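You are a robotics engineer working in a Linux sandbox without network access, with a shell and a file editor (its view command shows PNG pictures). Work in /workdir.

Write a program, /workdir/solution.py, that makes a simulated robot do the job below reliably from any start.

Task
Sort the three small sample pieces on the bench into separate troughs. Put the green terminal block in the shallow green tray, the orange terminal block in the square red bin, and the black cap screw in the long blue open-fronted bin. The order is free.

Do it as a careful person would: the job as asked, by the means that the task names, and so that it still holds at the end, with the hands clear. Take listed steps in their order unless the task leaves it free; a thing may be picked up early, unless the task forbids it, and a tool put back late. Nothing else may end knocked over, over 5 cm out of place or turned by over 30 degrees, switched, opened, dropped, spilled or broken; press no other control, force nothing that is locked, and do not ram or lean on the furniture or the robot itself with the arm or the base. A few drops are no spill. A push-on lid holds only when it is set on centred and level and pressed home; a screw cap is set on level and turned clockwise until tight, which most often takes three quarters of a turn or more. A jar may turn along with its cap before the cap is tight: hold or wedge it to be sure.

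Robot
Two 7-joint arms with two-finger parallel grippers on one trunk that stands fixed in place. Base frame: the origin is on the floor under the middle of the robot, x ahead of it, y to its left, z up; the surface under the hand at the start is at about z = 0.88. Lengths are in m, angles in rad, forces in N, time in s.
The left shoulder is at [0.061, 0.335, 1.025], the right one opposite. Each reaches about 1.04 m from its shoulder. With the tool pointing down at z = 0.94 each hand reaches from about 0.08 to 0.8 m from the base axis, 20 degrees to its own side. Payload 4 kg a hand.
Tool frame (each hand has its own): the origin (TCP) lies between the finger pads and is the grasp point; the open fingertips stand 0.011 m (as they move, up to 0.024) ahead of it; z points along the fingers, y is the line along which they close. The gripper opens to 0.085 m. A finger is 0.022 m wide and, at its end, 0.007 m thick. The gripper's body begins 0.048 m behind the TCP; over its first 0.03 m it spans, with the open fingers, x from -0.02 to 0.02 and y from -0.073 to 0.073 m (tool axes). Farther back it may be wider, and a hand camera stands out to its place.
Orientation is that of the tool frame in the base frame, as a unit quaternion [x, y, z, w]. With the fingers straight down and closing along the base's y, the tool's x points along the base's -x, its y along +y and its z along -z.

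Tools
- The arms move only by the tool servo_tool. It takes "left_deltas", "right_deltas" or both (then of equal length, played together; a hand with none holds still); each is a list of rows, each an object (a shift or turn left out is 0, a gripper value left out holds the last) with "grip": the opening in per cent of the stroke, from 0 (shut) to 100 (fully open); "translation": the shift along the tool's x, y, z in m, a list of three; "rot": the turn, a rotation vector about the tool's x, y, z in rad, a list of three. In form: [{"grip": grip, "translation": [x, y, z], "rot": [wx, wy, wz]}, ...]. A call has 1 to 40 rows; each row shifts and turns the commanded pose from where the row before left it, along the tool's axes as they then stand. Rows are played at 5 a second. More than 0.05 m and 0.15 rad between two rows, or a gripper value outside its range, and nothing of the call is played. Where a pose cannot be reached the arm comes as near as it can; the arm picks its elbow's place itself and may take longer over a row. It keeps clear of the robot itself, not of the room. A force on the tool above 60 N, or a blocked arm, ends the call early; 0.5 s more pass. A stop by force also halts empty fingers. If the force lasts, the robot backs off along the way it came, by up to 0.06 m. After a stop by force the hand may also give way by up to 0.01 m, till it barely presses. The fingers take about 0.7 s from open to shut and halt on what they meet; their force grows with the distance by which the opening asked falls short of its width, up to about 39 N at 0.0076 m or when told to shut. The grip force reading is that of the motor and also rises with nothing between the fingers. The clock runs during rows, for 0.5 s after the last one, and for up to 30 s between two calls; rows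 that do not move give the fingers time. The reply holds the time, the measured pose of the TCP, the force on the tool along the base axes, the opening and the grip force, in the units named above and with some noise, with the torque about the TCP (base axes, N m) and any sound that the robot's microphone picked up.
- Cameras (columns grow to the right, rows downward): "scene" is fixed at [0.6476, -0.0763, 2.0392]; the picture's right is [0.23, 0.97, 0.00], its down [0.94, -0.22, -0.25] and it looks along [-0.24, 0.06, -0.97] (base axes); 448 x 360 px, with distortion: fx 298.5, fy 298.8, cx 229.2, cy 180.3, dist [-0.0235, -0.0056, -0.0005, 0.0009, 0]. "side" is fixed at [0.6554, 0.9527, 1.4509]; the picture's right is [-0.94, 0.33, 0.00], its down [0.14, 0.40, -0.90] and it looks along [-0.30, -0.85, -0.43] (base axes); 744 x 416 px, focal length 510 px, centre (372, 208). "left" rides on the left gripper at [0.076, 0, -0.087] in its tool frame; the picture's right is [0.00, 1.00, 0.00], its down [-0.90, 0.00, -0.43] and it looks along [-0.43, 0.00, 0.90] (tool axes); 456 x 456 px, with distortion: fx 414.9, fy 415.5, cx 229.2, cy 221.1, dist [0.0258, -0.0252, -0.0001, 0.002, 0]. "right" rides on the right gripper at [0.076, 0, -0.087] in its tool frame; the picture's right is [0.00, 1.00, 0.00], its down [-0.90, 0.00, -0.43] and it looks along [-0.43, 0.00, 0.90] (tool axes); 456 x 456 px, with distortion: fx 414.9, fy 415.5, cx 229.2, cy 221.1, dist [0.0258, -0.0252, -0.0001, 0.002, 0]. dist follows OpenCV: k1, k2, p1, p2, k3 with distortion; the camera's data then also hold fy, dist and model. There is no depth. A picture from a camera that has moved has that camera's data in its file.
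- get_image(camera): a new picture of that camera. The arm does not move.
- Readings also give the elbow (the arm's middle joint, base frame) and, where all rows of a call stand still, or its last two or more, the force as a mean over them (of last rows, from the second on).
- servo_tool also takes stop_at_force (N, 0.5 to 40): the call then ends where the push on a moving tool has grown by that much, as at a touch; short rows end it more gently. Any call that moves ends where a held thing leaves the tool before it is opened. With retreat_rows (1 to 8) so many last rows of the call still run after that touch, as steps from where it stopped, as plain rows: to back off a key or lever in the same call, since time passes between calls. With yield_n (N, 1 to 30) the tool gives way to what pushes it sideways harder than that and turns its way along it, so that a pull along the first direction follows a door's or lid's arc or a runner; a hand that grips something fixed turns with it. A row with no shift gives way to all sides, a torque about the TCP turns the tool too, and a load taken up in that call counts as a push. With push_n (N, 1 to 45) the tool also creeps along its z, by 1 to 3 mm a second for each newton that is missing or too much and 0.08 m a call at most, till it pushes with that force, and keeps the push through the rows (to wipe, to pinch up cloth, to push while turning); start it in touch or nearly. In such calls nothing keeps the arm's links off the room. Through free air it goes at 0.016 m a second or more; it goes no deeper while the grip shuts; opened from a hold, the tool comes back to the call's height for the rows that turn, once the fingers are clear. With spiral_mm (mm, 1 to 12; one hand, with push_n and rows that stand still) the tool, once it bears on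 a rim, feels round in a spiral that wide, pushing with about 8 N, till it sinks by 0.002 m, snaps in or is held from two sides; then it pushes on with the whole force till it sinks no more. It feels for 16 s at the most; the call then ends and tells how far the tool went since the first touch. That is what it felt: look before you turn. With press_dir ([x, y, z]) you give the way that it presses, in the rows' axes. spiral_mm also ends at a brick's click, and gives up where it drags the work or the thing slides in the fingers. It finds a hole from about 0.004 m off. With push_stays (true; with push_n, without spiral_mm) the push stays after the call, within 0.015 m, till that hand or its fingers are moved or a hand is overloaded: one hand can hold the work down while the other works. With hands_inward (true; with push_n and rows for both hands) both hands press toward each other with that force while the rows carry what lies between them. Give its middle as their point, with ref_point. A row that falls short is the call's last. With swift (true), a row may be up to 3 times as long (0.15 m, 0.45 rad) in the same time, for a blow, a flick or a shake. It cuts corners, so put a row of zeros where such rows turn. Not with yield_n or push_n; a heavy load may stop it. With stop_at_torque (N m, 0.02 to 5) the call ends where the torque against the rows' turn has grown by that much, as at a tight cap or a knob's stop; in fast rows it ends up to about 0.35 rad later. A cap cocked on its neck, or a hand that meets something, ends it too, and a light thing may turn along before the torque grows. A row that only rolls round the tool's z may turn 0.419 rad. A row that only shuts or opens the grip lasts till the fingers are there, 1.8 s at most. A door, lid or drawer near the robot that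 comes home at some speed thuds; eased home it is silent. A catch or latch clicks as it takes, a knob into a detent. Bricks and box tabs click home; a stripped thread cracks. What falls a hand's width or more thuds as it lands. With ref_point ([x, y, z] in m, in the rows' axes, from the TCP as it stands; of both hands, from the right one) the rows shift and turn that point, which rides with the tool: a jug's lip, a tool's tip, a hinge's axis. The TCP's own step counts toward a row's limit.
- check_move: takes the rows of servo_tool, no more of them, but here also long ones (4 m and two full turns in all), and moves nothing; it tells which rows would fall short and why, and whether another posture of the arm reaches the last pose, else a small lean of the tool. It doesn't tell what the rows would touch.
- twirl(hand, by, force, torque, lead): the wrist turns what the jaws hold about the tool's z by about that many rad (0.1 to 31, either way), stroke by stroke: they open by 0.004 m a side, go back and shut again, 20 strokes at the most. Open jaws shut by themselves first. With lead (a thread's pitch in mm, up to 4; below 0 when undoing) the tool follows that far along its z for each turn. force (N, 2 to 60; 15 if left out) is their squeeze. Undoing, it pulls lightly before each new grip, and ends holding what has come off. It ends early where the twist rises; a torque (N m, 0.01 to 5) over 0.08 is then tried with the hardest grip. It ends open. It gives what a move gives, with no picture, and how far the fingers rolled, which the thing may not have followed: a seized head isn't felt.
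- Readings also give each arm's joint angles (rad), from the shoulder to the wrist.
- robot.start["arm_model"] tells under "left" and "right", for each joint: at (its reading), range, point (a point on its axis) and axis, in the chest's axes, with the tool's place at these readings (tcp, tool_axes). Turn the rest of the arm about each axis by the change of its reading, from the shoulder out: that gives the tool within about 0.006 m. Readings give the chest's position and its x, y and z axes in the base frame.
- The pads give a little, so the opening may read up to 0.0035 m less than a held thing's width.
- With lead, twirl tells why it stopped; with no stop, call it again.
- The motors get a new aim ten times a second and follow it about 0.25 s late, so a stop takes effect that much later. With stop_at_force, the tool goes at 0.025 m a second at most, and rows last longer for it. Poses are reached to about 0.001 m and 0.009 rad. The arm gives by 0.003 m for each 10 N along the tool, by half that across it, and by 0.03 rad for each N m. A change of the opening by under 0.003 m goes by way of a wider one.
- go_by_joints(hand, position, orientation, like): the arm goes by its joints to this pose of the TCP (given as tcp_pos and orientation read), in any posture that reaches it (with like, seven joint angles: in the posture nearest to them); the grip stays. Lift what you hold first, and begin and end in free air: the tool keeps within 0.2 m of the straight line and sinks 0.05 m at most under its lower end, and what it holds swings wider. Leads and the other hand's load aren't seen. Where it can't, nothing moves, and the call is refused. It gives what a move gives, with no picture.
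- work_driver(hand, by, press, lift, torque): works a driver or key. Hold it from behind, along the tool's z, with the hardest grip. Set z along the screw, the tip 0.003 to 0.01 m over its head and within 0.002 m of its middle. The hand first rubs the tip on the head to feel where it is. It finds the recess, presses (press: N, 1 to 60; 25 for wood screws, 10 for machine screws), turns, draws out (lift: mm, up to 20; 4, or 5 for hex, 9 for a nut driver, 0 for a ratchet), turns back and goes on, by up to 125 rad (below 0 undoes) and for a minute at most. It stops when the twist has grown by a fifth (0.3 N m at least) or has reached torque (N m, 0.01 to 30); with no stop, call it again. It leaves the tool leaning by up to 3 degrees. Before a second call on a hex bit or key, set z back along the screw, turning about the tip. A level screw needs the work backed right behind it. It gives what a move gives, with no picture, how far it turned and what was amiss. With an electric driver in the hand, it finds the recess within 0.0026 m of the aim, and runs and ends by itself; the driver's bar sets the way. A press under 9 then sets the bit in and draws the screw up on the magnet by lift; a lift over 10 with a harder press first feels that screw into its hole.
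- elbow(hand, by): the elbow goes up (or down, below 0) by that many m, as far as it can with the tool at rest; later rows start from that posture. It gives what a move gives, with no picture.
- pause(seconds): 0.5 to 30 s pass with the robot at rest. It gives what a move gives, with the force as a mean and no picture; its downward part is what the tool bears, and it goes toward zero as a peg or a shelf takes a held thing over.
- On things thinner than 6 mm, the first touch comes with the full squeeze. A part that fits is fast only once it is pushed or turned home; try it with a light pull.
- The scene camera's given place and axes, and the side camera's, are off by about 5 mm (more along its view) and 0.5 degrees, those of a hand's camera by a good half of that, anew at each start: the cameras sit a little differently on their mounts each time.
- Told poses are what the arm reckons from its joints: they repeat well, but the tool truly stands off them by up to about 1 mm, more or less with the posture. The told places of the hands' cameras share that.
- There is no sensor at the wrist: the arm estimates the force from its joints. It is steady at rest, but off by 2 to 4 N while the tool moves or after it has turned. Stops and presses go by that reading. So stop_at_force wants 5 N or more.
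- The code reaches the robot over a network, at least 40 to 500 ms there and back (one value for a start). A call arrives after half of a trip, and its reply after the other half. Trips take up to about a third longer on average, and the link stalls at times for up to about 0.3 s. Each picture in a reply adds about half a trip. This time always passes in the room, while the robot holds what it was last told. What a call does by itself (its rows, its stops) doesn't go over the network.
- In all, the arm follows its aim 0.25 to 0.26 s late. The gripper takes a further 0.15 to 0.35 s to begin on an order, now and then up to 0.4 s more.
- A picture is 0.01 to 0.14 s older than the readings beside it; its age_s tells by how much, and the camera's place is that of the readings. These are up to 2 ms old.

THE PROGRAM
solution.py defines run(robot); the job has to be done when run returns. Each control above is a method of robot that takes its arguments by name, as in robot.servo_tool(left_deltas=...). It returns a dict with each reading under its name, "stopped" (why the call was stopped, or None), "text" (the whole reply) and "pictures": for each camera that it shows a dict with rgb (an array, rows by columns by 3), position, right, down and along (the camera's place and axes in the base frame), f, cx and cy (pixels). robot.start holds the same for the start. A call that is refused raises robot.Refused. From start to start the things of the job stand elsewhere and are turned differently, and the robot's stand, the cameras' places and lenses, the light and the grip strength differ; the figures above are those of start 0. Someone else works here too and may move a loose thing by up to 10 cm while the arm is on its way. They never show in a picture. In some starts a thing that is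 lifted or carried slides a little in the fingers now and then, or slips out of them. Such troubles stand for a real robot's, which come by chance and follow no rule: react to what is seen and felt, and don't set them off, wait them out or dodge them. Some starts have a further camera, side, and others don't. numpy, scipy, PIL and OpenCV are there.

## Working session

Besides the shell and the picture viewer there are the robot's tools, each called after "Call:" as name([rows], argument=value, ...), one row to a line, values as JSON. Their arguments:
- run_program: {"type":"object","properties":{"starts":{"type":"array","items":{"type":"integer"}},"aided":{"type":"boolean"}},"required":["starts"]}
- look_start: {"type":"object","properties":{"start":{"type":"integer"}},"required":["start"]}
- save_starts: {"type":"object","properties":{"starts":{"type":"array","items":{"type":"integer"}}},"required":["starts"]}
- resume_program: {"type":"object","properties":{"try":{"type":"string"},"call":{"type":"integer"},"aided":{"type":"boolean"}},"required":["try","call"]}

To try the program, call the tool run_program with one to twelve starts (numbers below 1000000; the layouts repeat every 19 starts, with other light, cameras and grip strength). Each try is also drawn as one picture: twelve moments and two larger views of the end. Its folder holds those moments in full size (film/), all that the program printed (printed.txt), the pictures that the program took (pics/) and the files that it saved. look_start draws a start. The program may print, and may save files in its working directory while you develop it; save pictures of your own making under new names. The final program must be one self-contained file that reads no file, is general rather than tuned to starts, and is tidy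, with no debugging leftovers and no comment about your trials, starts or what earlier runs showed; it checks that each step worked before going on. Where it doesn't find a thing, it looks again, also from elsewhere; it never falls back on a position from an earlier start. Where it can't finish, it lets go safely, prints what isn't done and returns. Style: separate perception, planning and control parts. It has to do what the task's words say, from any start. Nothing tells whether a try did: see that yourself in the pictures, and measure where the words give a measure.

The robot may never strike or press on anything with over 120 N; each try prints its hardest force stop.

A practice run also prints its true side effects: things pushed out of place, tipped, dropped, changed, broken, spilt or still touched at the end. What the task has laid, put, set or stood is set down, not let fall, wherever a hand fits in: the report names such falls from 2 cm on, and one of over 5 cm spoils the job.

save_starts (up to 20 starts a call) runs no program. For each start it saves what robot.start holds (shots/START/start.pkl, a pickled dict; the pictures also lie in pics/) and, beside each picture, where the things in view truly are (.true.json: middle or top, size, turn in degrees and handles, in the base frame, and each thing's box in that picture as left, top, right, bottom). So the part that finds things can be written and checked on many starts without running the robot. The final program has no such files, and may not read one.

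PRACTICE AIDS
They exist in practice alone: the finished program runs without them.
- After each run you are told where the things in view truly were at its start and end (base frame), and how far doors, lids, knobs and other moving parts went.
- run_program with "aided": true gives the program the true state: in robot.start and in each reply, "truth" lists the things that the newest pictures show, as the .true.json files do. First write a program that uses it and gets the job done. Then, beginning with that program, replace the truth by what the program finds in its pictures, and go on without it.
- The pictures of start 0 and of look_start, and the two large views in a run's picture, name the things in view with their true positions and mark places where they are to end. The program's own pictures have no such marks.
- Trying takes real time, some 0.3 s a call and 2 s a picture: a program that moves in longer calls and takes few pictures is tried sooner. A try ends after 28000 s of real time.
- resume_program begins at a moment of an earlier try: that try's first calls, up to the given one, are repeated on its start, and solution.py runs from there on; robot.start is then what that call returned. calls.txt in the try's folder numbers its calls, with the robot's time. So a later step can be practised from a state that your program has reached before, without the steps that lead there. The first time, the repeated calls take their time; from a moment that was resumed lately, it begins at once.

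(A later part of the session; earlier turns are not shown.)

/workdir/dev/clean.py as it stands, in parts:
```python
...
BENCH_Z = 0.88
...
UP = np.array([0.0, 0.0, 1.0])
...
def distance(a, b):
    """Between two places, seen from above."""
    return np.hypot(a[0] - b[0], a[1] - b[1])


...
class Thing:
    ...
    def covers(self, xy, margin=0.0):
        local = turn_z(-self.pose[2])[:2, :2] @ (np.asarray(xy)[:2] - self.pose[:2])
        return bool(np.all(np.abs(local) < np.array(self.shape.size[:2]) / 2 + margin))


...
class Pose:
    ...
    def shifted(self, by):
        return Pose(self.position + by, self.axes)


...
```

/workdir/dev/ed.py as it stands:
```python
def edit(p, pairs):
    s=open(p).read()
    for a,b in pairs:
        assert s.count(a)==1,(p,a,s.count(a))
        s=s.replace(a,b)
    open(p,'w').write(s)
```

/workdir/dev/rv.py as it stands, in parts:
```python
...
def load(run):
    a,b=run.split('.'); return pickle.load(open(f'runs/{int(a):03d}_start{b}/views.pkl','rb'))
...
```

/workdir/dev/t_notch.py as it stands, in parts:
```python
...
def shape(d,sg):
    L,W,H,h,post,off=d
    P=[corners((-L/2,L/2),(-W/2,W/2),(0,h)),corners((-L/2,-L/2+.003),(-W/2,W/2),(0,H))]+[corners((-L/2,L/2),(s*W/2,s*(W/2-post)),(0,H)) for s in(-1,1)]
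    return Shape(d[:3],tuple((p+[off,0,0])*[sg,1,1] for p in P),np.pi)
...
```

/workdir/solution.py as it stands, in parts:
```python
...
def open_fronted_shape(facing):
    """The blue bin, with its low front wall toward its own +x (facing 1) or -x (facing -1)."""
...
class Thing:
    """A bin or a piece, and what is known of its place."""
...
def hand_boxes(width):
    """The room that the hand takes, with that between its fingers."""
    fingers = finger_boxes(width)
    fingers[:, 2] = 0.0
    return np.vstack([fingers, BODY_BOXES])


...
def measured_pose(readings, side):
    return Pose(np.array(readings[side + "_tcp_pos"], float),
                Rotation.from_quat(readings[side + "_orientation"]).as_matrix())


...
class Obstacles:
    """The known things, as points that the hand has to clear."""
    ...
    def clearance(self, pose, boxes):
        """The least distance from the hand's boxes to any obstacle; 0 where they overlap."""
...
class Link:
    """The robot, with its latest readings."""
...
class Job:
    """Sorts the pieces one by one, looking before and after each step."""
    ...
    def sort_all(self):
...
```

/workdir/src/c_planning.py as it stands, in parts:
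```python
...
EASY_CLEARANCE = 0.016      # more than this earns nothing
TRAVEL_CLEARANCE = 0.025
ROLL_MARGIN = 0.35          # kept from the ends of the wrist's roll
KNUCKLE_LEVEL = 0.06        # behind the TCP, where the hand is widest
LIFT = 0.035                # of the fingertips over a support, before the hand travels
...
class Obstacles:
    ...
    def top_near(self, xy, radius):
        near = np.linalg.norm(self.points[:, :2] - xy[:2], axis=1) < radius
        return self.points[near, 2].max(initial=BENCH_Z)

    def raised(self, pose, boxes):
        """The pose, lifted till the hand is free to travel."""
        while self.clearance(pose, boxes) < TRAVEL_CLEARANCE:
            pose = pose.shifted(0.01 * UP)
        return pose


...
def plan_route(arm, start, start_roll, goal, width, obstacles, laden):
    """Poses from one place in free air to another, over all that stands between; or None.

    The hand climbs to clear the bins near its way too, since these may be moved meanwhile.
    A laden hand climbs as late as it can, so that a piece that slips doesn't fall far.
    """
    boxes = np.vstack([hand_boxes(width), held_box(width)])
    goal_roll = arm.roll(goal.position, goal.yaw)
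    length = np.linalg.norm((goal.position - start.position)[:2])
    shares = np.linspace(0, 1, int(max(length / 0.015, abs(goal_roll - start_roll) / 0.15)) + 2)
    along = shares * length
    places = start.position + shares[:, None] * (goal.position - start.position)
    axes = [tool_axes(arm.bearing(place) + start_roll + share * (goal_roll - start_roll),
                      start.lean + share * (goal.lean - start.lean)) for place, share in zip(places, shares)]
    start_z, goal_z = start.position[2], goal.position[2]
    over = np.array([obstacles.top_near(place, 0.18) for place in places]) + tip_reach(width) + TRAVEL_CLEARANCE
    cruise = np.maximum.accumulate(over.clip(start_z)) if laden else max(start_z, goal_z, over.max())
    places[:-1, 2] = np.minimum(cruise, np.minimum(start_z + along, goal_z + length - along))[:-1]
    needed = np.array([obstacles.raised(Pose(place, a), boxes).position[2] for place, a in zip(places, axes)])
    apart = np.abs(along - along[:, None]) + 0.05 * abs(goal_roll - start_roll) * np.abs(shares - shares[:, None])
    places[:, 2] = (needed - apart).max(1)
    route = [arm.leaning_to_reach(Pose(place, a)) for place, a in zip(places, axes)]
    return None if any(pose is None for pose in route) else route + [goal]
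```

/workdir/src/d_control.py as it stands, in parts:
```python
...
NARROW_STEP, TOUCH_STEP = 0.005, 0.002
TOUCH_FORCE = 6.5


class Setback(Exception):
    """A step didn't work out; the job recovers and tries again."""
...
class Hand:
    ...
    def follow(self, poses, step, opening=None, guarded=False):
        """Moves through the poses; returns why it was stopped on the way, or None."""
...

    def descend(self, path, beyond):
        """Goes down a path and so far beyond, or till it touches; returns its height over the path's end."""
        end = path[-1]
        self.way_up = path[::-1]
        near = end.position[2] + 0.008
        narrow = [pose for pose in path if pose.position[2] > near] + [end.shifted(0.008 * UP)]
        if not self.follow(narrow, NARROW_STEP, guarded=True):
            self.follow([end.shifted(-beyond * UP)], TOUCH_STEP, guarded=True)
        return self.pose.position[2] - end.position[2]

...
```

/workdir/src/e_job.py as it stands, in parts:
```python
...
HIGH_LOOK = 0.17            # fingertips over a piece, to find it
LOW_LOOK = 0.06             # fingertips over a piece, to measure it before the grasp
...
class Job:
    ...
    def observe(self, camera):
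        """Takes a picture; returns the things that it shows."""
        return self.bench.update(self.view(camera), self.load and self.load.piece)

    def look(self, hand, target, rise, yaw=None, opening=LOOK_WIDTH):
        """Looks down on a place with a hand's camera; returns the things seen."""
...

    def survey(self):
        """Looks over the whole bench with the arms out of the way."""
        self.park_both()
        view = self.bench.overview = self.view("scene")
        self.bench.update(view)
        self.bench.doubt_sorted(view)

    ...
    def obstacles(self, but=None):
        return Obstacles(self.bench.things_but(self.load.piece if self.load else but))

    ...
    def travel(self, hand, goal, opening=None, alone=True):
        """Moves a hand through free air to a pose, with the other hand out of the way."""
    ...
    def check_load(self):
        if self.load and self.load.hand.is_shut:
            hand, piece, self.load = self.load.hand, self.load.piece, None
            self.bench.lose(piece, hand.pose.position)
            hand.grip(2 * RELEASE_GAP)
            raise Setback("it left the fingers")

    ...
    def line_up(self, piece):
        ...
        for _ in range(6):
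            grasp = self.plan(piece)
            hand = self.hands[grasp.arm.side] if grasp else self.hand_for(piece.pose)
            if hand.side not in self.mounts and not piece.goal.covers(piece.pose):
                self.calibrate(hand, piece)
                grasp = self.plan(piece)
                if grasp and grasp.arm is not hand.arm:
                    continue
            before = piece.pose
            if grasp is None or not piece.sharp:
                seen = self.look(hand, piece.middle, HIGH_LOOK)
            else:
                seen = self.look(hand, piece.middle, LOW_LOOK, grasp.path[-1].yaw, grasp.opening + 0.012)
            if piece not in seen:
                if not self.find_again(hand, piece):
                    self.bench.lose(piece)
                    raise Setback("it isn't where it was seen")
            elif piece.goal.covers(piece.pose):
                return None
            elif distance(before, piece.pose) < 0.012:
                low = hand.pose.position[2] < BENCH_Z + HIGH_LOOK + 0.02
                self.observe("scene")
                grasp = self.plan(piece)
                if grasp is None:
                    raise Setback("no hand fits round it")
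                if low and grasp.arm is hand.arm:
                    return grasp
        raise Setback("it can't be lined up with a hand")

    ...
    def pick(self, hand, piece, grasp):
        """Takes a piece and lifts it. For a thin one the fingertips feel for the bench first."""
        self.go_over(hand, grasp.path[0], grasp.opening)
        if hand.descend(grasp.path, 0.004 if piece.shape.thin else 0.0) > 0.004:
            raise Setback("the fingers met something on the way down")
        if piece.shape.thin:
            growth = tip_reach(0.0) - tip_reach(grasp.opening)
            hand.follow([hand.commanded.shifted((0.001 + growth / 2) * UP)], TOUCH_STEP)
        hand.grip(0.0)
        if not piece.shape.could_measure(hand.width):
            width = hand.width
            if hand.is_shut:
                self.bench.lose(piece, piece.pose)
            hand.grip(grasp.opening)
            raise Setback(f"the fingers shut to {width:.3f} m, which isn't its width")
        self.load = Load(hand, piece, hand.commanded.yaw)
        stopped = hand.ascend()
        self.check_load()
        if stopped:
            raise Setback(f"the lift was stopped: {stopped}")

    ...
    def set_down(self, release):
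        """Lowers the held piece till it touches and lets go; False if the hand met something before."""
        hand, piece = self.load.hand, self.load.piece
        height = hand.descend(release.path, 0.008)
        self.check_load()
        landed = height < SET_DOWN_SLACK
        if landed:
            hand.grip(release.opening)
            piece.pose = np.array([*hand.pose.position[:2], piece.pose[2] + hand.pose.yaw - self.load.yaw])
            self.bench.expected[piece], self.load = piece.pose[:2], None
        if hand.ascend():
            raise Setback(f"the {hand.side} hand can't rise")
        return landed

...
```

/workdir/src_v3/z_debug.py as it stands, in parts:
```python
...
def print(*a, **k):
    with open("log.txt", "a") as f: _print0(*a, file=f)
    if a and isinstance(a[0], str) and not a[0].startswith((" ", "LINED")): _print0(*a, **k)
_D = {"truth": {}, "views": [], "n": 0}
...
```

View /workdir/view/a.png

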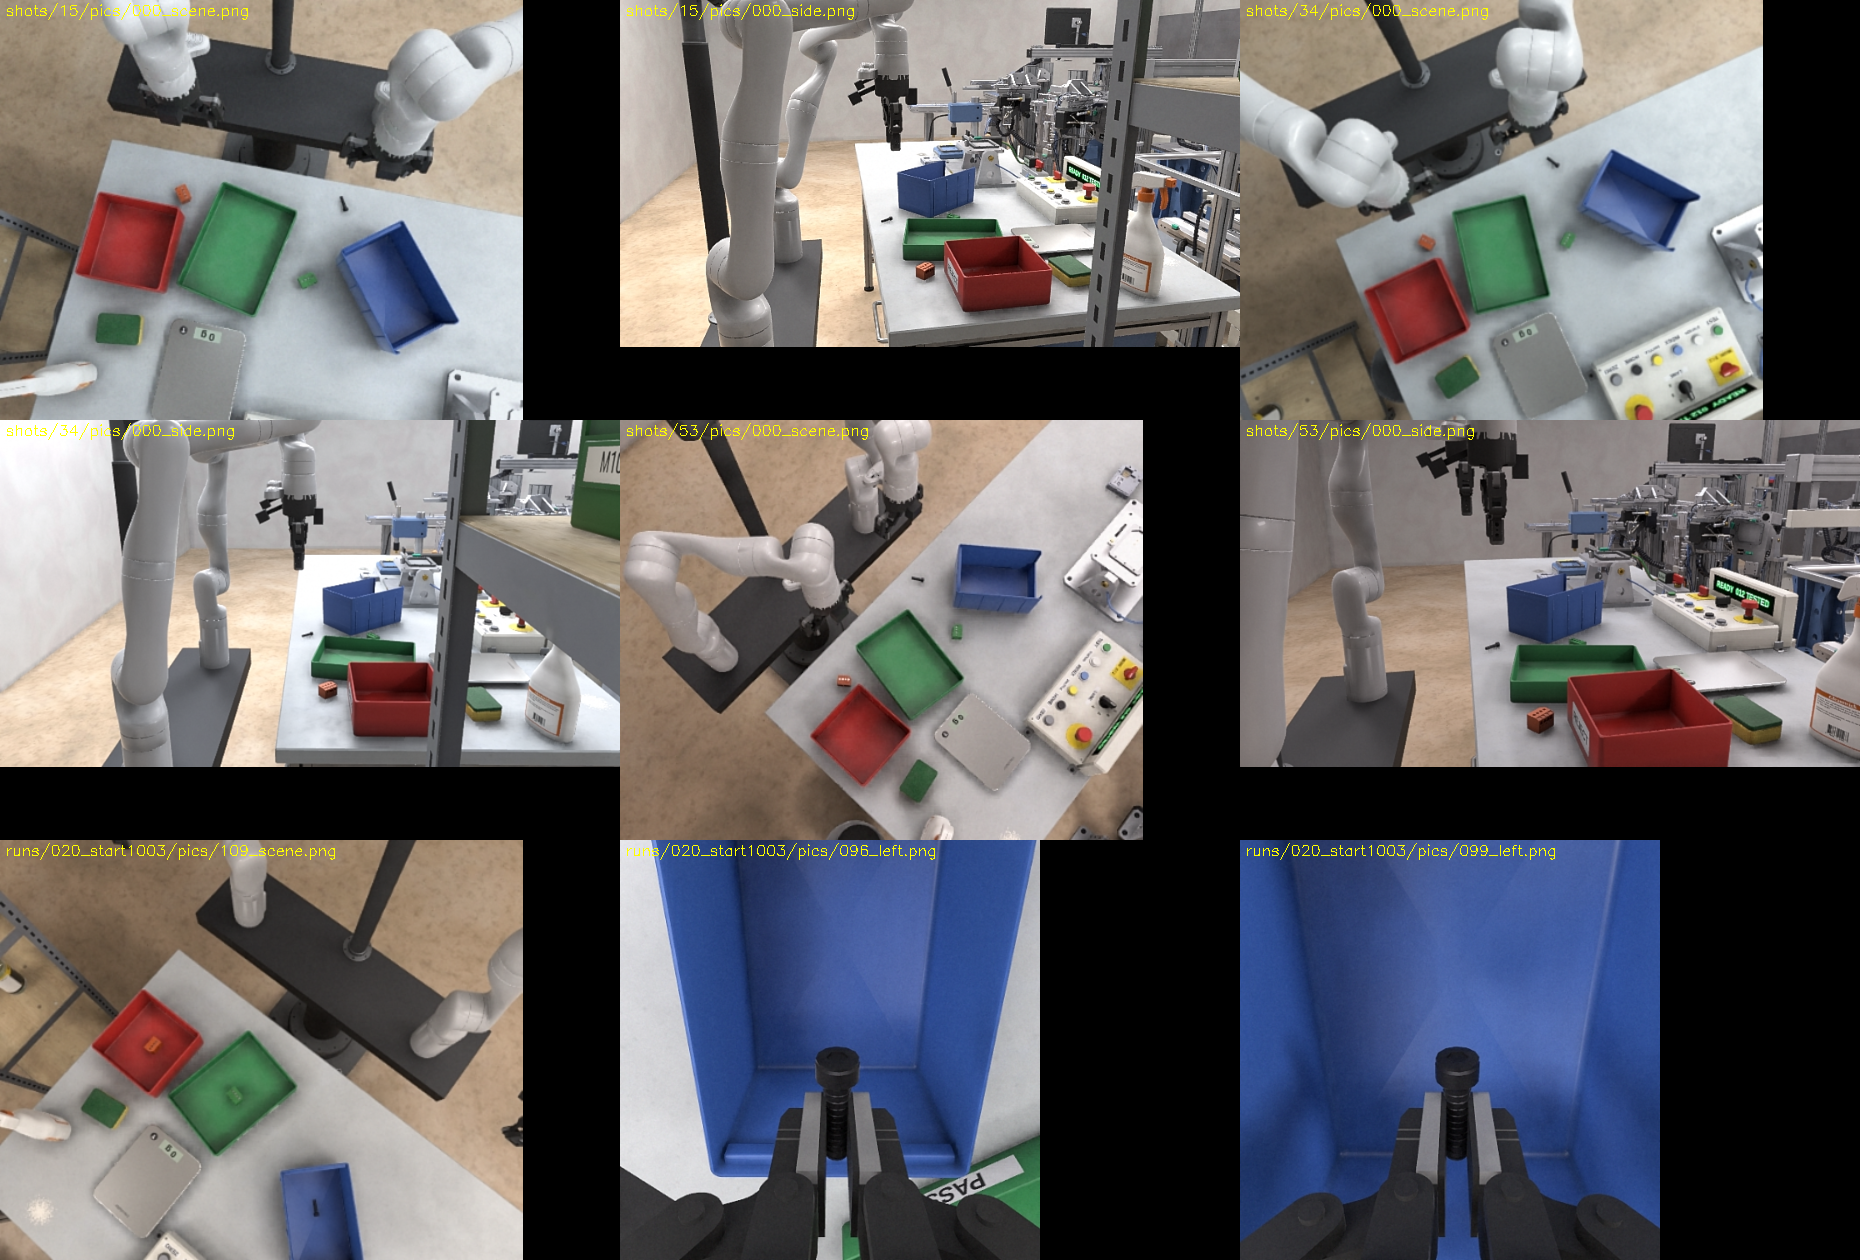

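```bash
cd /workdir && cp solution.py final_v1.py && cat src/z_debug.py dev/build.sh; ls runs/018_start230 runs/019_start230; tail -60 runs/019_start230/solution.py
```

```text
# ---- development only ----
import pickle as _pk, time as _time
_print0 = print
def print(*a, **k):
    with open("log.txt", "a") as f: _print0(*a, file=f)
    if a and isinstance(a[0], str) and not a[0].startswith((" ", "LINED")): _print0(*a, **k)
_D = {"truth": {}, "views": [], "n": 0}
_NAMES = {'green pass tray': 'green tray', 'red reject bin': 'red bin', 'screw bin': 'blue bin', 'cap screw': 'black cap screw'}
def _note_truth(r):
    _D["n"] += 1
    _D["raw"] = r.get("truth")
def _true_for(thing):
    c = [t for t in (_D.get("raw") or []) if _NAMES.get(t["name"], "block") == (thing.name if "block" not in thing.name else "block")]
    if not c or thing.pose is None: return None
    t = min(c, key=lambda t: distance(t["centre"], thing.pose))
    return np.array([*t["centre"][:2], np.radians(t["yaw"] + (90 if thing.name == "blue bin" else 0))])
_call0 = Link._call
def _call(self, control, **a):
    _j0 = self.readings[a["hand"] + "_joint angles"] if "hand" in a else None
    try:
        r = _call0(self, control, **a)
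    except Setback as e:
        print("REFUSED", e); raise
    _note_truth(r)
    if "hand" in a:
        print("     #%d t=%.1f straighten" % (_D["n"], r["clock"]), a["hand"], np.round(_j0, 2), "->", np.round(r[a["hand"] + "_joint angles"], 2), r[a["hand"] + "_tcp_pos"], r["stopped"])
    elif "camera" not in a:
        side = "left" if "left_deltas" in a else "right"
        if r["stopped"] or "sound" in r["text"] or "heard" in r["text"]:
            print("     #%d t=%.1f" % (_D["n"], r["clock"]), side, "stop:", str(r["stopped"])[:110], r[side + "_tcp_pos"], r[side + "_wrist_force"], "w", r[side + "_width"], [l for l in r["text"].split("\n") if "sound" in l or "heard" in l])
    return r
Link._call = _call
_view0 = View.__init__
def _view(self, name, picture, readings, *a):
    _view0(self, name, picture, readings, *a)
    self._rec = dict(name=name, picture=picture, readings={k: v for k, v in readings.items() if k not in ("pictures", "text", "truth")}, args=a, truth=_D.get("raw"), n=_D["n"])
View.__init__ = _view
_up0 = Bench.update
def _up(self, view, held=None):
    view._rec["before"] = {t.name: None if t.pose is None else t.pose.copy() for t in self.things_but()}
    seen = _up0(self, view, held); out = []
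    view._rec["after"] = {t.name: t.pose.copy() for t in seen}
    _D["views"].append(view._rec)
    for t in self.things_but():
        if t in seen:
            T = _true_for(t); tag = t.name[:2] + ("B" if t.goal is None else "")
            out.append(tag + ("(%.3f %.3f %.0f)" % (*t.pose[:2], np.degrees(t.pose[2])) if T is None else "[%.1f %.1f %.1f]" % (*(1000 * (t.pose - T)[:2]), np.degrees(wrap(t.pose[2] - T[2], t.shape.period)))))
    print("   v%d #%d %s" % (len(_D["views"]) - 1, _D["n"], view.name), " ".join(out))
    return seen
Bench.update = _up
def _wrap(cls, name, f):
    o = getattr(cls, name)
    def g(self, *a, **k):
        r = o(self, *a, **k); f(self, r, *a, **k); return r
    setattr(cls, name, g)
_wrap(Job, "calibrate", lambda s, r, h, p: print(" calibrated", h.side, np.round(1000 * s.mounts.get(h.side, np.full(3, np.nan)), 1)))
_wrap(Hand, "descend", lambda s, r, p, b: print(" descend #%d %s to %s lean %.2f: height %.1f mm; lateral %s" % (_D["n"], s.side, p[-1].position.round(3), np.linalg.norm(p[-1].lean), 1000 * r, (1000 * (s.pose.position - p[-1].position))[:2].round(1)), s.link.readings[s.side + "_wrist_force"], np.round(s.link.readings[s.side + "_joint angles"], 1)))
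_wrap(Hand, "grip", lambda s, r, o: print(" grip #%d %.3f -> %.4f" % (_D["n"], o, s.width)))
_wrap(Job, "line_up", lambda s, r, p: print("LINED UP", p.name, r and '%s open %.0f askew %.0f off %.0f lean %.2f clear %.1f cost %.2f' % (r.arm.side, 1000 * r.opening, np.degrees(wrap(r.path[-1].yaw - p.pose[2], np.pi)), 1000 * distance(r.path[-1].to_base((0, 0, tip_reach(r.opening) - 0.006)), p.pose), np.linalg.norm(r.path[-1].lean), 1000 * r.clearance, r.cost)))
_run0 = run
def run(robot):
    _D["raw"] = robot.start.get("truth"); t0 = _time.process_time()
    try:
        _run0(robot)
    finally:
        _pk.dump(_D["views"], open("views.pkl", "wb")); print("cpu %.0f s" % (_time.process_time() - t0))
cd /workdir
cat src/a_model.py src/b_perception.py src/c_planning.py src/d_control.py src/e_job.py > dev/clean.py
if [ "$1" = final ]; then cp dev/clean.py solution.py; else cat dev/clean.py src/z_debug.py > solution.py; fi
python3 -c "import solution" && wc -l solution.py
runs/018_start230:
calls.txt
film
film.png
pics
printed.txt
solution.py

runs/019_start230:
calls.txt
film
film.png
pics
printed.txt
solution.py
def run(robot):
    def show(tag, r):
        p = robot.get_image(camera="left")
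        print(tag, r["clock"], r["left_tcp_pos"], r["left_width"], "thud" in r["text"], [(t["centre"], t["yaw"]) for t in p["truth"] if t["name"] == "cap screw"])
    r = robot.servo_tool(left_deltas=[{"translation": [0, 0, 0.0]}])
    show("begin", r)
    for i in range(7):
        r = robot.servo_tool(left_deltas=[{"translation": [0, 0, 0.006]}])
        show("step", r)
        for k in range(3): show("  ", r)
        if r["left_tcp_pos"][2] < 0.935: break
```

```bash
cd /workdir && sh dev/build.sh && cat >> solution.py <<'E'

_servo0 = Link.servo
class _Done(BaseException): pass
def _servo(self, **a):
    if _D["n"] != 14:
        return _servo0(self, **a)
    rows = a["left_deltas"]
    print("rows", len(rows), "bins", [(b.name, None if b.pose is None else b.pose.round(3), b.shapes.index(b.shape)) for b in _D["job"].bench.bins])
    for i in range(0, len(rows), 2):
        r = self.robot.servo_tool(left_deltas=rows[i:i + 2])
        p = self.robot.get_image(camera="side")
        t = [(t["centre"], t["yaw"]) for t in p["truth"] if t["name"] == "screw bin"]
        pose = measured_pose(r, "left")
        b = Thing("b", None, (open_fronted_shape(1),)); b.pose = np.array([*t[0][0][:2], np.radians(t[0][1] + 90)])
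        print("row", i + 2, r["clock"], r["left_tcp_pos"], round(np.degrees(pose.yaw)), r["left_width"], r["left_wrist_force"], t, "clear %.3f" % Obstacles([b]).clearance(pose, hand_boxes(r["left_width"])))
    raise _Done
Link.servo = _servo
def run(robot):
    _D["raw"] = robot.start.get("truth")
    _D["job"] = Job(robot)
    try:
        _D["job"].sort_all()
    except _Done:
        pass
E
```

```text
1596 solution.py
```

Call:
run_program(starts=[1003], aided=true)

```text
start 1003: the program ran to its end; ended at 47 s after 40 calls; force stops 0; side effects: none; picture: runs/021_start1003/film.png
truly, at the start (base frame, m): terminal block middle [0.571, 0.18, 0.893], turned 128.0 degrees; green pass tray middle [0.532, 0.012, 0.902], turned 169.0 degrees; terminal block middle [0.428, -0.145, 0.893], turned 38.0 degrees; red reject bin middle [0.57, -0.225, 0.92], turned -90.0 degrees; cap screw middle [0.374, 0.232, 0.886], turned 27.0 degrees; screw bin middle [0.558, 0.36, 0.942], turned 127.0 degrees
truly, at the end (base frame, m): terminal block middle [0.571, 0.18, 0.893], turned 128.0 degrees; green pass tray middle [0.532, 0.012, 0.902], turned 169.0 degrees; terminal block middle [0.428, -0.145, 0.893], turned 38.0 degrees; red reject bin middle [0.57, -0.225, 0.92], turned -90.0 degrees; screw bin middle [0.558, 0.36, 0.942], turned 127.0 degrees; parts scale tare button middle [0.734, -0.07, 0.899], slid to -0.0 (shut 0.0, open 0.002); parts scale middle [0.82, -0.015, 0.889], turned -90.0 degrees; zero button middle [0.915, 0.135, 0.946], slid to -0.0 (shut 0.0, open 0.004); sponge middle [0.76, -0.21, 0.896]
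truly, parts that move: parts scale tare button slides from 0 (shut) to 2 (open) mm: -0 at the start, -0 to -0 on the way, -0 at the end; zero button slides from 0 (shut) to 4 (open) mm: -0 at the start, -0 to -0 on the way, -0 at the end; top drawer slides from 0 (shut) to 420 (open) mm: 0 at the start, 0 to 0 on the way, 0 at the end
rows 26 bins [('green tray', array([ 0.537,  0.008, -0.202]), 0), ('red bin', array([ 0.569, -0.218, -0.006]), 0), ('blue bin', array([0.553, 0.36 , 0.631]), 0)]
row 2 30.9 [0.5782, 0.1816, 1.0275] -61 0.0572 [0.3, 1.1, -0.7] [([0.558, 0.36, 0.942], 127.0)] clear 0.065
row 4 32.3 [0.5786, 0.181, 0.9773] -66 0.0572 [-1.4, 1.6, -0.1] [([0.558, 0.36, 0.942], 127.0)] clear 0.053
row 6 33.6 [0.5783, 0.1815, 0.9783] -81 0.0572 [-0.2, 1.2, 0.4] [([0.558, 0.36, 0.942], 127.0)] clear 0.041
row 8 35.0 [0.5777, 0.1808, 0.9824] -96 0.0572 [-0.7, 0.0, 0.2] [([0.558, 0.36, 0.942], 127.0)] clear 0.031
row 10 36.3 [0.5773, 0.1808, 0.9972] -112 0.0572 [1.0, 2.1, -0.2] [([0.558, 0.36, 0.942], 127.0)] clear 0.026
row 12 37.6 [0.5771, 0.1807, 0.9984] -128 0.0572 [-0.3, 2.7, -0.8] [([0.558, 0.36, 0.942], 127.0)] clear 0.025
row 14 39.0 [0.5766, 0.1805, 1.0017] -143 0.0572 [-1.6, 1.2, -0.8] [([0.558, 0.36, 0.942], 127.0)] clear 0.028
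row 16 40.3 [0.5763, 0.18, 1.0056] -159 0.0572 [-1.2, 1.7, -2.2] [([0.558, 0.36, 0.942], 127.0)] clear 0.031
row 18 41.7 [0.576, 0.1806, 0.9966] -174 0.0572 [0.5, 2.5, -1.1] [([0.558, 0.36, 0.942], 127.0)] clear 0.026
row 20 43.0 [0.5751, 0.1797, 0.9863] 170 0.0572 [0.0, 3.2, -0.9] [([0.558, 0.36, 0.942], 127.0)] clear 0.028
row 22 44.4 [0.575, 0.1796, 0.9749] 155 0.0572 [-1.7, 1.5, -0.5] [([0.558, 0.36, 0.942], 127.0)] clear 0.039
row 24 45.7 [0.5746, 0.1791, 0.9734] 140 0.0572 [-0.8, 2.3, -1.7] [([0.558, 0.36, 0.942], 127.0)] clear 0.050
row 26 47.0 [0.5746, 0.1792, 0.9729] 128 0.0572 [0.0, 1.9, 1.0] [([0.558, 0.36, 0.942], 127.0)] clear 0.054
```

```bash
cd /workdir && cat > solution.py <<'E'
def run(robot):
    r = robot.start
    print(r["text"][:1500])
    for i in range(3):
        p = robot.get_image(camera="side")
        print(p["clock"], p["left_tcp_pos"], p["left_orientation"], p["left_wrist_force"], [(t["centre"], t["yaw"], t.get("tilt")) for t in p["truth"] if t["name"] == "screw bin"])
    r = robot.pause(seconds=2)
    p = robot.get_image(camera="side")
    print(p["clock"], p["left_tcp_pos"], p["left_orientation"], r["left_wrist_force"], [(t["centre"], t["yaw"], t.get("tilt")) for t in p["truth"] if t["name"] == "screw bin"])
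E
```

```text
(no output)
```

Call:
resume_program(try="020_start1003", call=15, aided=true)

```text
start 1003: the program crashed; ended at 35 s after 1 calls; force stops 0; side effects: empty bin was pushed out of place; empty bin is still touched; picture: runs/022_start1003/film.png
truly, at the start (base frame, m): terminal block middle [0.571, 0.18, 0.893], turned 128.0 degrees; green pass tray middle [0.532, 0.012, 0.902], turned 169.0 degrees; terminal block middle [0.428, -0.145, 0.893], turned 38.0 degrees; red reject bin middle [0.57, -0.225, 0.92], turned -90.0 degrees; cap screw middle [0.374, 0.232, 0.886], turned 27.0 degrees; screw bin middle [0.558, 0.36, 0.942], turned 127.0 degrees
truly, at the end (base frame, m): terminal block middle [0.571, 0.18, 0.893], turned 128.0 degrees; green pass tray middle [0.532, 0.012, 0.902], turned 169.0 degrees; terminal block middle [0.428, -0.145, 0.893], turned 38.0 degrees; red reject bin middle [0.57, -0.225, 0.92], turned -90.0 degrees; cap screw middle [0.374, 0.232, 0.886], turned 27.0 degrees; screw bin middle [0.636, 0.353, 0.946], turned 134.0 degrees; parts scale tare button middle [0.734, -0.07, 0.899], slid to -0.0 (shut 0.0, open 0.002); parts scale middle [0.82, -0.015, 0.889], turned -90.0 degrees; zero button middle [0.915, 0.135, 0.946], slid to -0.0 (shut 0.0, open 0.004); top drawer middle [0.552, -0.055, 0.676], slid to 0.0 (shut 0.0, open 0.42); sponge middle [0.76, -0.21, 0.896]
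truly, parts that move: parts scale tare button slides from 0 (shut) to 2 (open) mm: -0 at the start, -0 to -0 on the way, -0 at the end; zero button slides from 0 (shut) to 4 (open) mm: -0 at the start, -0 to -0 on the way, -0 at the end; top drawer slides from 0 (shut) to 420 (open) mm: 0 at the start, 0 to 0 on the way, 0 at the end
clock: 35.0
left_tcp_pos: [0.5749, 0.179, 0.9782]
left_orientation: [0.898, -0.439, 0.006, -0.008]
left_wrist_force: [-2.7, 0.5, 8.3]
left_ft_torque: [0.4, -0.66, -0.63]
left_width: 0.0577
left_gripper_force: 1.3
left_joint angles: [0.202, 0.59, -0.157, 1.272, 0.105, 1.274, 0.546]
left_elbow: [0.29, 0.289, 1.3751]
right_tcp_pos: [0.2495, -0.5, 1.1749]
right_orientation: [0.693, 0.721, -0.002, 0.001]
right_wrist_force: [4.6, -1.4, -3.7]
right_ft_torque: [-0.19, 0.52, 0.29]
right_width: 0.0853
right_gripper_force: 0.0
right_joint angles: [0.005, -0.188, 0.569, 1.585, 0.106, 1.714, 2.18]
right_elbow: [-0.0151, -0.3371, 1.4391]
left joints allow a turn about the tool's z of: [3.142, -4.363]
chest position: [-0.0001, 0.0, 1.0249]
chest axes: [[1.0, 0.0, 0.0002], [0.0, 1.0, 0.0001], [-0.0002, -0.0001, 1.0]]
Traceback (most recent call last):
  File "solution.py", line 6, in run
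    print(p["clock"], p["left_tcp_pos"], p["left_orientation"], p["left_wrist_force"], [(t["centre"], t["yaw"], t.get("tilt")) for t in p["truth"] if t["name"] == "screw bin"])
          ~^^^^^^^^^
KeyError: 'clock'
```

```bash
cd /workdir && sh dev/build.sh && cat >> solution.py <<'E'

import json as _json
_servo0 = Link.servo
class _Done(BaseException): pass
def _servo(self, **a):
    if _D["n"] != 14:
        return _servo0(self, **a)
    rows = a["left_deltas"]
    _json.dump(rows, open("rows.json", "w"))
    for part in (rows[:8], rows[8:14], rows[14:20], rows[20:]):
        r = self.robot.servo_tool(left_deltas=part)
        p = self.robot.get_image(camera="side")
        t = [(t["centre"], t["yaw"]) for t in p["truth"] if t["name"] == "screw bin"]
        pose = measured_pose(r, "left")
        b = Thing("b", None, (open_fronted_shape(1),)); b.pose = np.array([*t[0][0][:2], np.radians(t[0][1] + 90)])
        print("rows", len(part), r["clock"], r["left_tcp_pos"], round(np.degrees(pose.yaw)), r["left_width"], r["left_wrist_force"], t, "clear %.3f" % Obstacles([b]).clearance(pose, hand_boxes(r["left_width"])))
    raise _Done
Link.servo = _servo
def run(robot):
    _D["raw"] = robot.start.get("truth")
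    _D["job"] = Job(robot)
    try:
        _D["job"].sort_all()
    except _Done:
        pass
E
```

```text
1596 solution.py
```

Call:
run_program(starts=[1003], aided=true)

```text
start 1003: the program ran to its end; ended at 38 s after 22 calls; force stops 0; side effects: none; picture: runs/023_start1003/film.png
truly, at the start (base frame, m): terminal block middle [0.571, 0.18, 0.893], turned 128.0 degrees; green pass tray middle [0.532, 0.012, 0.902], turned 169.0 degrees; terminal block middle [0.428, -0.145, 0.893], turned 38.0 degrees; red reject bin middle [0.57, -0.225, 0.92], turned -90.0 degrees; cap screw middle [0.374, 0.232, 0.886], turned 27.0 degrees; screw bin middle [0.558, 0.36, 0.942], turned 127.0 degrees
truly, at the end (base frame, m): terminal block middle [0.571, 0.18, 0.893], turned 128.0 degrees; green pass tray middle [0.532, 0.012, 0.902], turned 169.0 degrees; terminal block middle [0.428, -0.145, 0.893], turned 38.0 degrees; red reject bin middle [0.57, -0.225, 0.92], turned -90.0 degrees; screw bin middle [0.558, 0.36, 0.942], turned 127.0 degrees; parts scale tare button middle [0.734, -0.07, 0.899], slid to -0.0 (shut 0.0, open 0.002); parts scale middle [0.82, -0.015, 0.889], turned -90.0 degrees; zero button middle [0.915, 0.135, 0.946], slid to -0.0 (shut 0.0, open 0.004); sponge middle [0.76, -0.21, 0.896]
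truly, parts that move: parts scale tare button slides from 0 (shut) to 2 (open) mm: -0 at the start, -0 to -0 on the way, -0 at the end; zero button slides from 0 (shut) to 4 (open) mm: -0 at the start, -0 to -0 on the way, -0 at the end; top drawer slides from 0 (shut) to 420 (open) mm: 0 at the start, 0 to 0 on the way, 0 at the end
rows 8 31.5 [0.5777, 0.181, 0.9825] -96 0.0572 [0.8, 2.2, -1.0] [([0.558, 0.36, 0.942], 127.0)] clear 0.031
rows 6 33.6 [0.5769, 0.1809, 0.9976] -143 0.0572 [-0.1, 2.0, -0.1] [([0.558, 0.36, 0.942], 127.0)] clear 0.025
rows 6 35.8 [0.5748, 0.1798, 0.9872] 170 0.0572 [-0.2, 3.0, 1.1] [([0.558, 0.36, 0.942], 127.0)] clear 0.028
rows 6 38.0 [0.5742, 0.179, 0.9734] 128 0.0572 [-1.0, 1.7, 0.1] [([0.558, 0.36, 0.942], 127.0)] clear 0.054
```

```bash
cd /workdir && ls runs/023_start1003 && python3 - <<'E'
import json
rows=json.load(open('/workdir/runs/023_start1003/rows.json'))
src=open('/workdir/dev/clean.py').read()
src+='''
ROWS = %r
def run(robot):
    print(robot.start.keys())
    for i in range(0, len(ROWS), 2):
        r = robot.servo_tool(left_deltas=ROWS[i:i + 2])
        p = robot.get_image(camera="side")
        t = [(t["centre"], t["yaw"]) for t in p["truth"] if t["name"] == "screw bin"]
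        pose = measured_pose(r, "left")
        b = Thing("b", None, (open_fronted_shape(1),)); b.pose = np.array([*t[0][0][:2], np.radians(t[0][1] + 90)])
        print("row", i + 2, r["clock"], r["left_tcp_pos"], round(np.degrees(pose.yaw)), r["left_width"], r["left_wrist_force"], t, "clear %%.3f" %% Obstacles([b]).clearance(pose, hand_boxes(r["left_width"])))
''' % rows
open('/workdir/solution.py','w').write(src)
E
```

```text
calls.txt
film
film.png
log.txt
pics
printed.txt
rows.json
solution.py
```

Call:
resume_program(try="020_start1003", call=14, aided=true)

```text
start 1003: the program ran to its end; ended at 47 s after 26 calls; force stops 0; side effects: empty bin was pushed out of place; picture: runs/024_start1003/film.png
truly, at the start (base frame, m): terminal block middle [0.571, 0.18, 0.893], turned 128.0 degrees; green pass tray middle [0.532, 0.012, 0.902], turned 169.0 degrees; terminal block middle [0.428, -0.145, 0.893], turned 38.0 degrees; red reject bin middle [0.57, -0.225, 0.92], turned -90.0 degrees; cap screw middle [0.374, 0.232, 0.886], turned 27.0 degrees; screw bin middle [0.558, 0.36, 0.942], turned 127.0 degrees
truly, at the end (base frame, m): terminal block middle [0.571, 0.18, 0.893], turned 128.0 degrees; green pass tray middle [0.532, 0.012, 0.902], turned 169.0 degrees; terminal block middle [0.428, -0.145, 0.893], turned 38.0 degrees; red reject bin middle [0.57, -0.225, 0.92], turned -90.0 degrees; screw bin middle [0.637, 0.354, 0.942], turned 134.0 degrees; parts scale tare button middle [0.734, -0.07, 0.899], slid to -0.0 (shut 0.0, open 0.002); parts scale middle [0.82, -0.015, 0.889], turned -90.0 degrees; zero button middle [0.915, 0.135, 0.946], slid to -0.0 (shut 0.0, open 0.004); sponge middle [0.76, -0.21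, 0.896]
truly, parts that move: parts scale tare button slides from 0 (shut) to 2 (open) mm: -0 at the start, -0 to -0 on the way, -0 at the end; zero button slides from 0 (shut) to 4 (open) mm: -0 at the start, -0 to -0 on the way, -0 at the end; top drawer slides from 0 (shut) to 420 (open) mm: 0 at the start, 0 to 0 on the way, 0 at the end
dict_keys(['stopped', 'text', 'clock', 'left_tcp_pos', 'left_orientation', 'left_wrist_force', 'left_ft_torque', 'left_width', 'left_gripper_force', 'left_joint angles', 'left_elbow', 'right_tcp_pos', 'right_orientation', 'right_wrist_force', 'right_ft_torque', 'right_width', 'right_gripper_force', 'right_joint angles', 'right_elbow', 'chest position', 'chest axes', 'taken', 'truth', 'pictures', 'arm_model'])
row 2 30.5 [0.578, 0.1815, 1.0277] -61 0.0572 [-0.2, 1.2, -1.7] [([0.61, 0.34, 0.942], 127.0)] clear 0.023
row 4 31.8 [0.5779, 0.1816, 0.9784] -66 0.0572 [0.9, 0.8, -1.3] [([0.61, 0.34, 0.942], 127.0)] clear 0.013
row 6 33.1 [0.5782, 0.1815, 0.9778] -81 0.0572 [-0.6, 1.1, 0.4] [([0.61, 0.34, 0.942], 127.0)] clear 0.012
row 8 34.5 [0.5777, 0.1812, 0.9831] -96 0.0572 [-0.7, 1.9, 0.6] [([0.61, 0.34, 0.942], 127.0)] clear 0.008
row 10 35.8 [0.5771, 0.1806, 0.9966] -112 0.0572 [-0.1, 2.4, 0.7] [([0.61, 0.34, 0.942], 127.0)] clear 0.010
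row 12 37.2 [0.5775, 0.1804, 0.9965] -127 0.0572 [-0.3, 3.8, -1.1] [([0.61, 0.34, 0.942], 127.0)] clear 0.004
row 14 38.5 [0.5766, 0.1804, 0.9981] -143 0.0572 [1.5, 1.2, 0.4] [([0.611, 0.342, 0.942], 128.0)] clear 0.000
row 16 39.9 [0.5762, 0.1802, 1.0061] -158 0.0572 [1.4, 0.7, -2.3] [([0.617, 0.347, 0.942], 129.0)] clear 0.000
row 18 41.3 [0.576, 0.1801, 0.9972] -174 0.0572 [0.1, 2.0, -1.0] [([0.622, 0.351, 0.942], 131.0)] clear 0.001
row 20 42.7 [0.5755, 0.1797, 0.987] 170 0.0572 [-0.8, 2.1, -0.7] [([0.624, 0.352, 0.942], 132.0)] clear 0.000
row 22 44.0 [0.5747, 0.178, 0.9842] 155 0.058 [-3.9, 1.4, 13.6] [([0.628, 0.353, 0.944], 133.0)] clear 0.000
row 24 45.4 [0.5745, 0.1783, 0.9819] 140 0.058 [-2.9, 1.6, 12.3] [([0.635, 0.352, 0.945], 134.0)] clear 0.000
row 26 46.9 [0.574, 0.179, 0.9736] 128 0.0572 [-0.2, 2.0, 1.0] [([0.637, 0.354, 0.942], 134.0)] clear 0.000
```

```bash
cd /workdir && sed -i 's/for i in range(0, len(ROWS), 2):/for i in range(0, 4, 2):/' solution.py && tail -12 solution.py | cut -c1-150
```

```text
    Job(robot).run()

ROWS = [{'translation': [0.0, 0.0, 0.017390090676357772], 'rot': [0.0, 0.0, -1.5342086799086735e-16], 'grip': 67.05882352941175}, {'translation': [0.0
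def run(robot):
    print(robot.start.keys())
    for i in range(0, 4, 2):
        r = robot.servo_tool(left_deltas=ROWS[i:i + 2])
        p = robot.get_image(camera="side")
        t = [(t["centre"], t["yaw"]) for t in p["truth"] if t["name"] == "screw bin"]
        pose = measured_pose(r, "left")
        b = Thing("b", None, (open_fronted_shape(1),)); b.pose = np.array([*t[0][0][:2], np.radians(t[0][1] + 90)])
        print("row", i + 2, r["clock"], r["left_tcp_pos"], round(np.degrees(pose.yaw)), r["left_width"], r["left_wrist_force"], t, "clear %.3f" % Obst
```

Call:
resume_program(try="020_start1003", call=14, aided=true)

```text
start 1003: the program ran to its end; ended at 32 s after 4 calls; force stops 0; side effects: none; picture: runs/025_start1003/film.png
truly, at the start (base frame, m): terminal block middle [0.571, 0.18, 0.893], turned 128.0 degrees; green pass tray middle [0.532, 0.012, 0.902], turned 169.0 degrees; terminal block middle [0.428, -0.145, 0.893], turned 38.0 degrees; red reject bin middle [0.57, -0.225, 0.92], turned -90.0 degrees; cap screw middle [0.374, 0.232, 0.886], turned 27.0 degrees; screw bin middle [0.558, 0.36, 0.942], turned 127.0 degrees
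truly, at the end (base frame, m): terminal block middle [0.571, 0.18, 0.893], turned 128.0 degrees; green pass tray middle [0.532, 0.012, 0.902], turned 169.0 degrees; terminal block middle [0.428, -0.145, 0.893], turned 38.0 degrees; red reject bin middle [0.57, -0.225, 0.92], turned -90.0 degrees; screw bin middle [0.61, 0.34, 0.942], turned 127.0 degrees; parts scale tare button middle [0.734, -0.07, 0.899], slid to -0.0 (shut 0.0, open 0.002); parts scale middle [0.82, -0.015, 0.889], turned -90.0 degrees; zero button middle [0.915, 0.135, 0.946], slid to -0.0 (shut 0.0, open 0.004); sponge middle [0.76, -0.21, 0.896]
truly, parts that move: parts scale tare button slides from 0 (shut) to 2 (open) mm: -0 at the start, -0 to -0 on the way, -0 at the end; zero button slides from 0 (shut) to 4 (open) mm: -0 at the start, -0 to -0 on the way, -0 at the end
dict_keys(['stopped', 'text', 'clock', 'left_tcp_pos', 'left_orientation', 'left_wrist_force', 'left_ft_torque', 'left_width', 'left_gripper_force', 'left_joint angles', 'left_elbow', 'right_tcp_pos', 'right_orientation', 'right_wrist_force', 'right_ft_torque', 'right_width', 'right_gripper_force', 'right_joint angles', 'right_elbow', 'chest position', 'chest axes', 'taken', 'truth', 'pictures', 'arm_model'])
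row 2 30.1 [0.5785, 0.1816, 1.0274] -61 0.0572 [0.2, 1.4, -1.4] [([0.61, 0.34, 0.942], 127.0)] clear 0.023
row 4 31.5 [0.5788, 0.1815, 0.9783] -65 0.0572 [0.6, 1.9, -0.5] [([0.61, 0.34, 0.942], 127.0)] clear 0.014
```

```bash
cd /workdir && cp -r src src_v4 && cat dev/ed.py dev/rv.py && ls dev && find runs -name views.pkl | head -3; df -h . | tail -1; python3 - <<'E'
import sys; sys.path.insert(0,'/workdir/dev')
from ed import edit
edit('/workdir/src/c_planning.py', [
('TRAVEL_CLEARANCE = 0.025\n', 'TRAVEL_CLEARANCE = 0.025\nNEAR = 0.18                 # from the TCP: a thing within this may be moved into the hand\'s way\n'),
('''        """The pose, lifted till the hand is free to travel."""
''','''        """The pose, lifted till the hand is free to travel and turn, even if something near it is moved."""
        lowest = self.top_near(pose.position, NEAR) + TRAVEL_CLEARANCE + boxes[:, 5].max()
        pose = pose.shifted(max(0.0, lowest - pose.position[2]) * UP)
'''),
('''    The hand climbs to clear the bins near its way too, since these may be moved meanwhile.
''',''),
('obstacles.top_near(place, 0.18)','obstacles.top_near(place, NEAR)'),
])
edit('/workdir/src/d_control.py', [
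('TOUCH_FORCE = 6.5\n','TOUCH_FORCE = 6.5\nSTAGE = 4                               # poses of a descent that are played between two looks\n'),
('''    def descend(self, path, beyond):
        """Goes down a path and so far beyond, or till it touches; returns its height over the path's end."""
''','''    def descend(self, path, beyond, is_free=lambda: True):
        """Goes down a path and so far beyond; returns its height over the path's end.

        It goes in stages and stops at a touch, or where is_free() says no before a stage.
        """
'''),
('''        if not self.follow(narrow, NARROW_STEP, guarded=True):
''','''        stages = np.array_split(narrow, max(1, round(len(narrow) / STAGE)))
        if all(is_free() and not self.follow(stage, NARROW_STEP, guarded=True) for stage in stages):
'''),
])
edit('/workdir/src/e_job.py', [
('''    def survey(self):
''','''    def watch(self, hand, piece=None):
        """A check, by two new pictures, that the things near a hand and the piece it goes for are still in place."""
        things = self.obstacles().things
        places = {thing: thing.pose for thing in things}

        def unmoved():
            self.check_load()
            for camera in (hand.side, "scene"):
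                self.observe(camera)
            near = Obstacles(things).near(hand.pose.position)
            return all(distance(thing.pose, places[thing]) < (0.008 if thing is piece else 0.02)
                       for thing in things if thing is piece or thing in near)
        return unmoved

    def survey(self):
'''),
('''            before = piece.pose
            if grasp is None or not piece.sharp:
                seen = self.look(hand, piece.middle, HIGH_LOOK)
            else:
                seen = self.look(hand, piece.middle, LOW_LOOK, grasp.path[-1].yaw, grasp.opening + 0.012)
''','''            before, aimed = piece.pose, grasp is not None and piece.sharp
            if aimed:
                seen = self.look(hand, piece.middle, LOW_LOOK, grasp.path[-1].yaw, grasp.opening + 0.012)
            else:
                seen = self.look(hand, piece.middle, HIGH_LOOK)
'''),
('''                low = hand.pose.position[2] < BENCH_Z + HIGH_LOOK + 0.02
''',''),
('if low and grasp.arm is hand.arm:','if aimed and grasp.arm is hand.arm:'),
('''        if hand.descend(grasp.path, 0.004 if piece.shape.thin else 0.0) > 0.004:
            raise Setback("the fingers met something on the way down")
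''','''        if hand.descend(grasp.path, 0.004 if piece.shape.thin else 0.0, self.watch(hand, piece)) > 0.004:
            raise Setback("something was moved or met on the way down")
'''),
('height = hand.descend(release.path, 0.008)','height = hand.descend(release.path, 0.008, self.watch(hand))'),
])
edit('/workdir/src/c_planning.py', [
('''    def raised(self, pose, boxes):
''','''    def near(self, xy):
        return [thing for thing in self.things if thing.covers(xy, NEAR)]

    def raised(self, pose, boxes):
''')])
edit('/workdir/src/z_debug.py', [('lambda s, r, p, b: print(" descend','lambda s, r, p, b, f=None: print(" descend')])
E
sh dev/build.sh
```

```text
def edit(p, pairs):
    s=open(p).read()
    for a,b in pairs:
        assert s.count(a)==1,(p,a,s.count(a))
        s=s.replace(a,b)
    open(p,'w').write(s)
# re-run perception on logged views: rv.py run:view ...
import sys,pickle,glob; sys.path.insert(0,'dev')
from t_ov import *
def load(run):
    a,b=run.split('.'); return pickle.load(open(f'runs/{int(a):03d}_start{b}/views.pkl','rb'))
def rebuild(r):
    v=View(r['name'],r['picture'],r['readings'],*r['args']); bins,pieces=make_things()
    for t in bins+pieces: t.pose=r['before'].get(t.name)
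    NM={'green pass tray':0,'red reject bin':1,'screw bin':2}
    for t in r['truth'] or []:
        if t['name'] in NM: bins[NM[t['name']]].pose=np.array([*t['centre'][:2],np.radians(t['yaw']+90*(t['name']=='screw bin'))])
    return v,bins,pieces
if __name__=='__main__':
  ims=[];k=1.0 if len(sys.argv)>7 else 1.3; S=int(456*k)+1
  for a in sys.argv[1:]:
    run,i=a.split(':'); r=load(run)[int(i)]; v,bins,pieces=rebuild(r); im=base(v,k)
    for b in bins:
        f=find_bin(v,b,bins); m=bin_blob(v,b)
        if m is not None:
            for p in v.outline(m,~in_work_area(v.ground)): cv2.circle(im,tuple(((p+.5)*k).astype(int)),1,(0,0,0),-1)
        if f: draw(v,im,f.shape,f.pose,f.foot,(0,255,255),k); b.pose=f.pose
    for p in pieces:
        for f in find_piece(v,p,bins): draw(v,im,f.shape,f.pose,f.foot,(255,255,0),k)
    cv2.putText(im,a,(3,16),0,.55,(255,255,255),2)
    c=np.zeros((S,S,3),np.uint8); c[:im.shape[0],:im.shape[1]]=im; ims.append(c)
  n=4 if len(ims)>6 else min(3,len(ims))
  while len(ims)%n: ims.append(np.zeros((S,S,3),np.uint8))
  cv2.imwrite('view/a.png',np.vstack([np.hstack(ims[i:i+n]) for i in range(0,len(ims),n)]))
L_a.pkl
L_b.pkl
build.sh
clean.py
colors.py
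crop.py
dark_a.pkl
dark_b.pkl
ed.py
ims_0.pkl
ims_28.pkl
joints.py
log_0.pkl
log_28.pkl
mc_1.pkl
mc_2.pkl
mont.py
moves.py
probe2.py
ring_a.pkl
ring_b.pkl
rv.py
summ.py
t_dark.py
t_dims.py
t_log.py
t_logrep.py
t_mc.py
t_mcrep.py
t_notch.py
t_ov.py
t_perc.py
t_plan.py
t_rep.py
t_ring.py
t_scene.py
t_scene.sh
t_stand.py
x_holds.py
x_relay.py
x_slip.py
runs/013_start211/views.pkl
runs/009_start32/views.pkl
runs/015_start213/views.pkl
/dev/vda        252G  4.9G   77G   6% /
1619 solution.py
```

```bash
cd /workdir && python3 - <<'E'
import sys; sys.path.insert(0,'/workdir/dev')
from ed import edit
edit('/workdir/src/z_debug.py', [('_run0 = run\n','''_watch0 = Job.watch
def _watch(self, hand, piece=None):
    f = _watch0(self, hand, piece)
    def g():
        r = f()
        for rec in _D["views"][-2:]: rec["watch"] = (hand.side, piece and piece.name, self.load and self.load.piece.name)
        print(" watch z=%.3f %s %s" % (hand.pose.position[2], "pick" if piece else "release", r))
        if not r: print("watch stopped", "pick" if piece else "release", "at %.3f" % hand.pose.position[2])
        return r
    return g
Job.watch = _watch
_run0 = run
''')])
E
sh dev/build.sh
```

```text
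1630 solution.py
```

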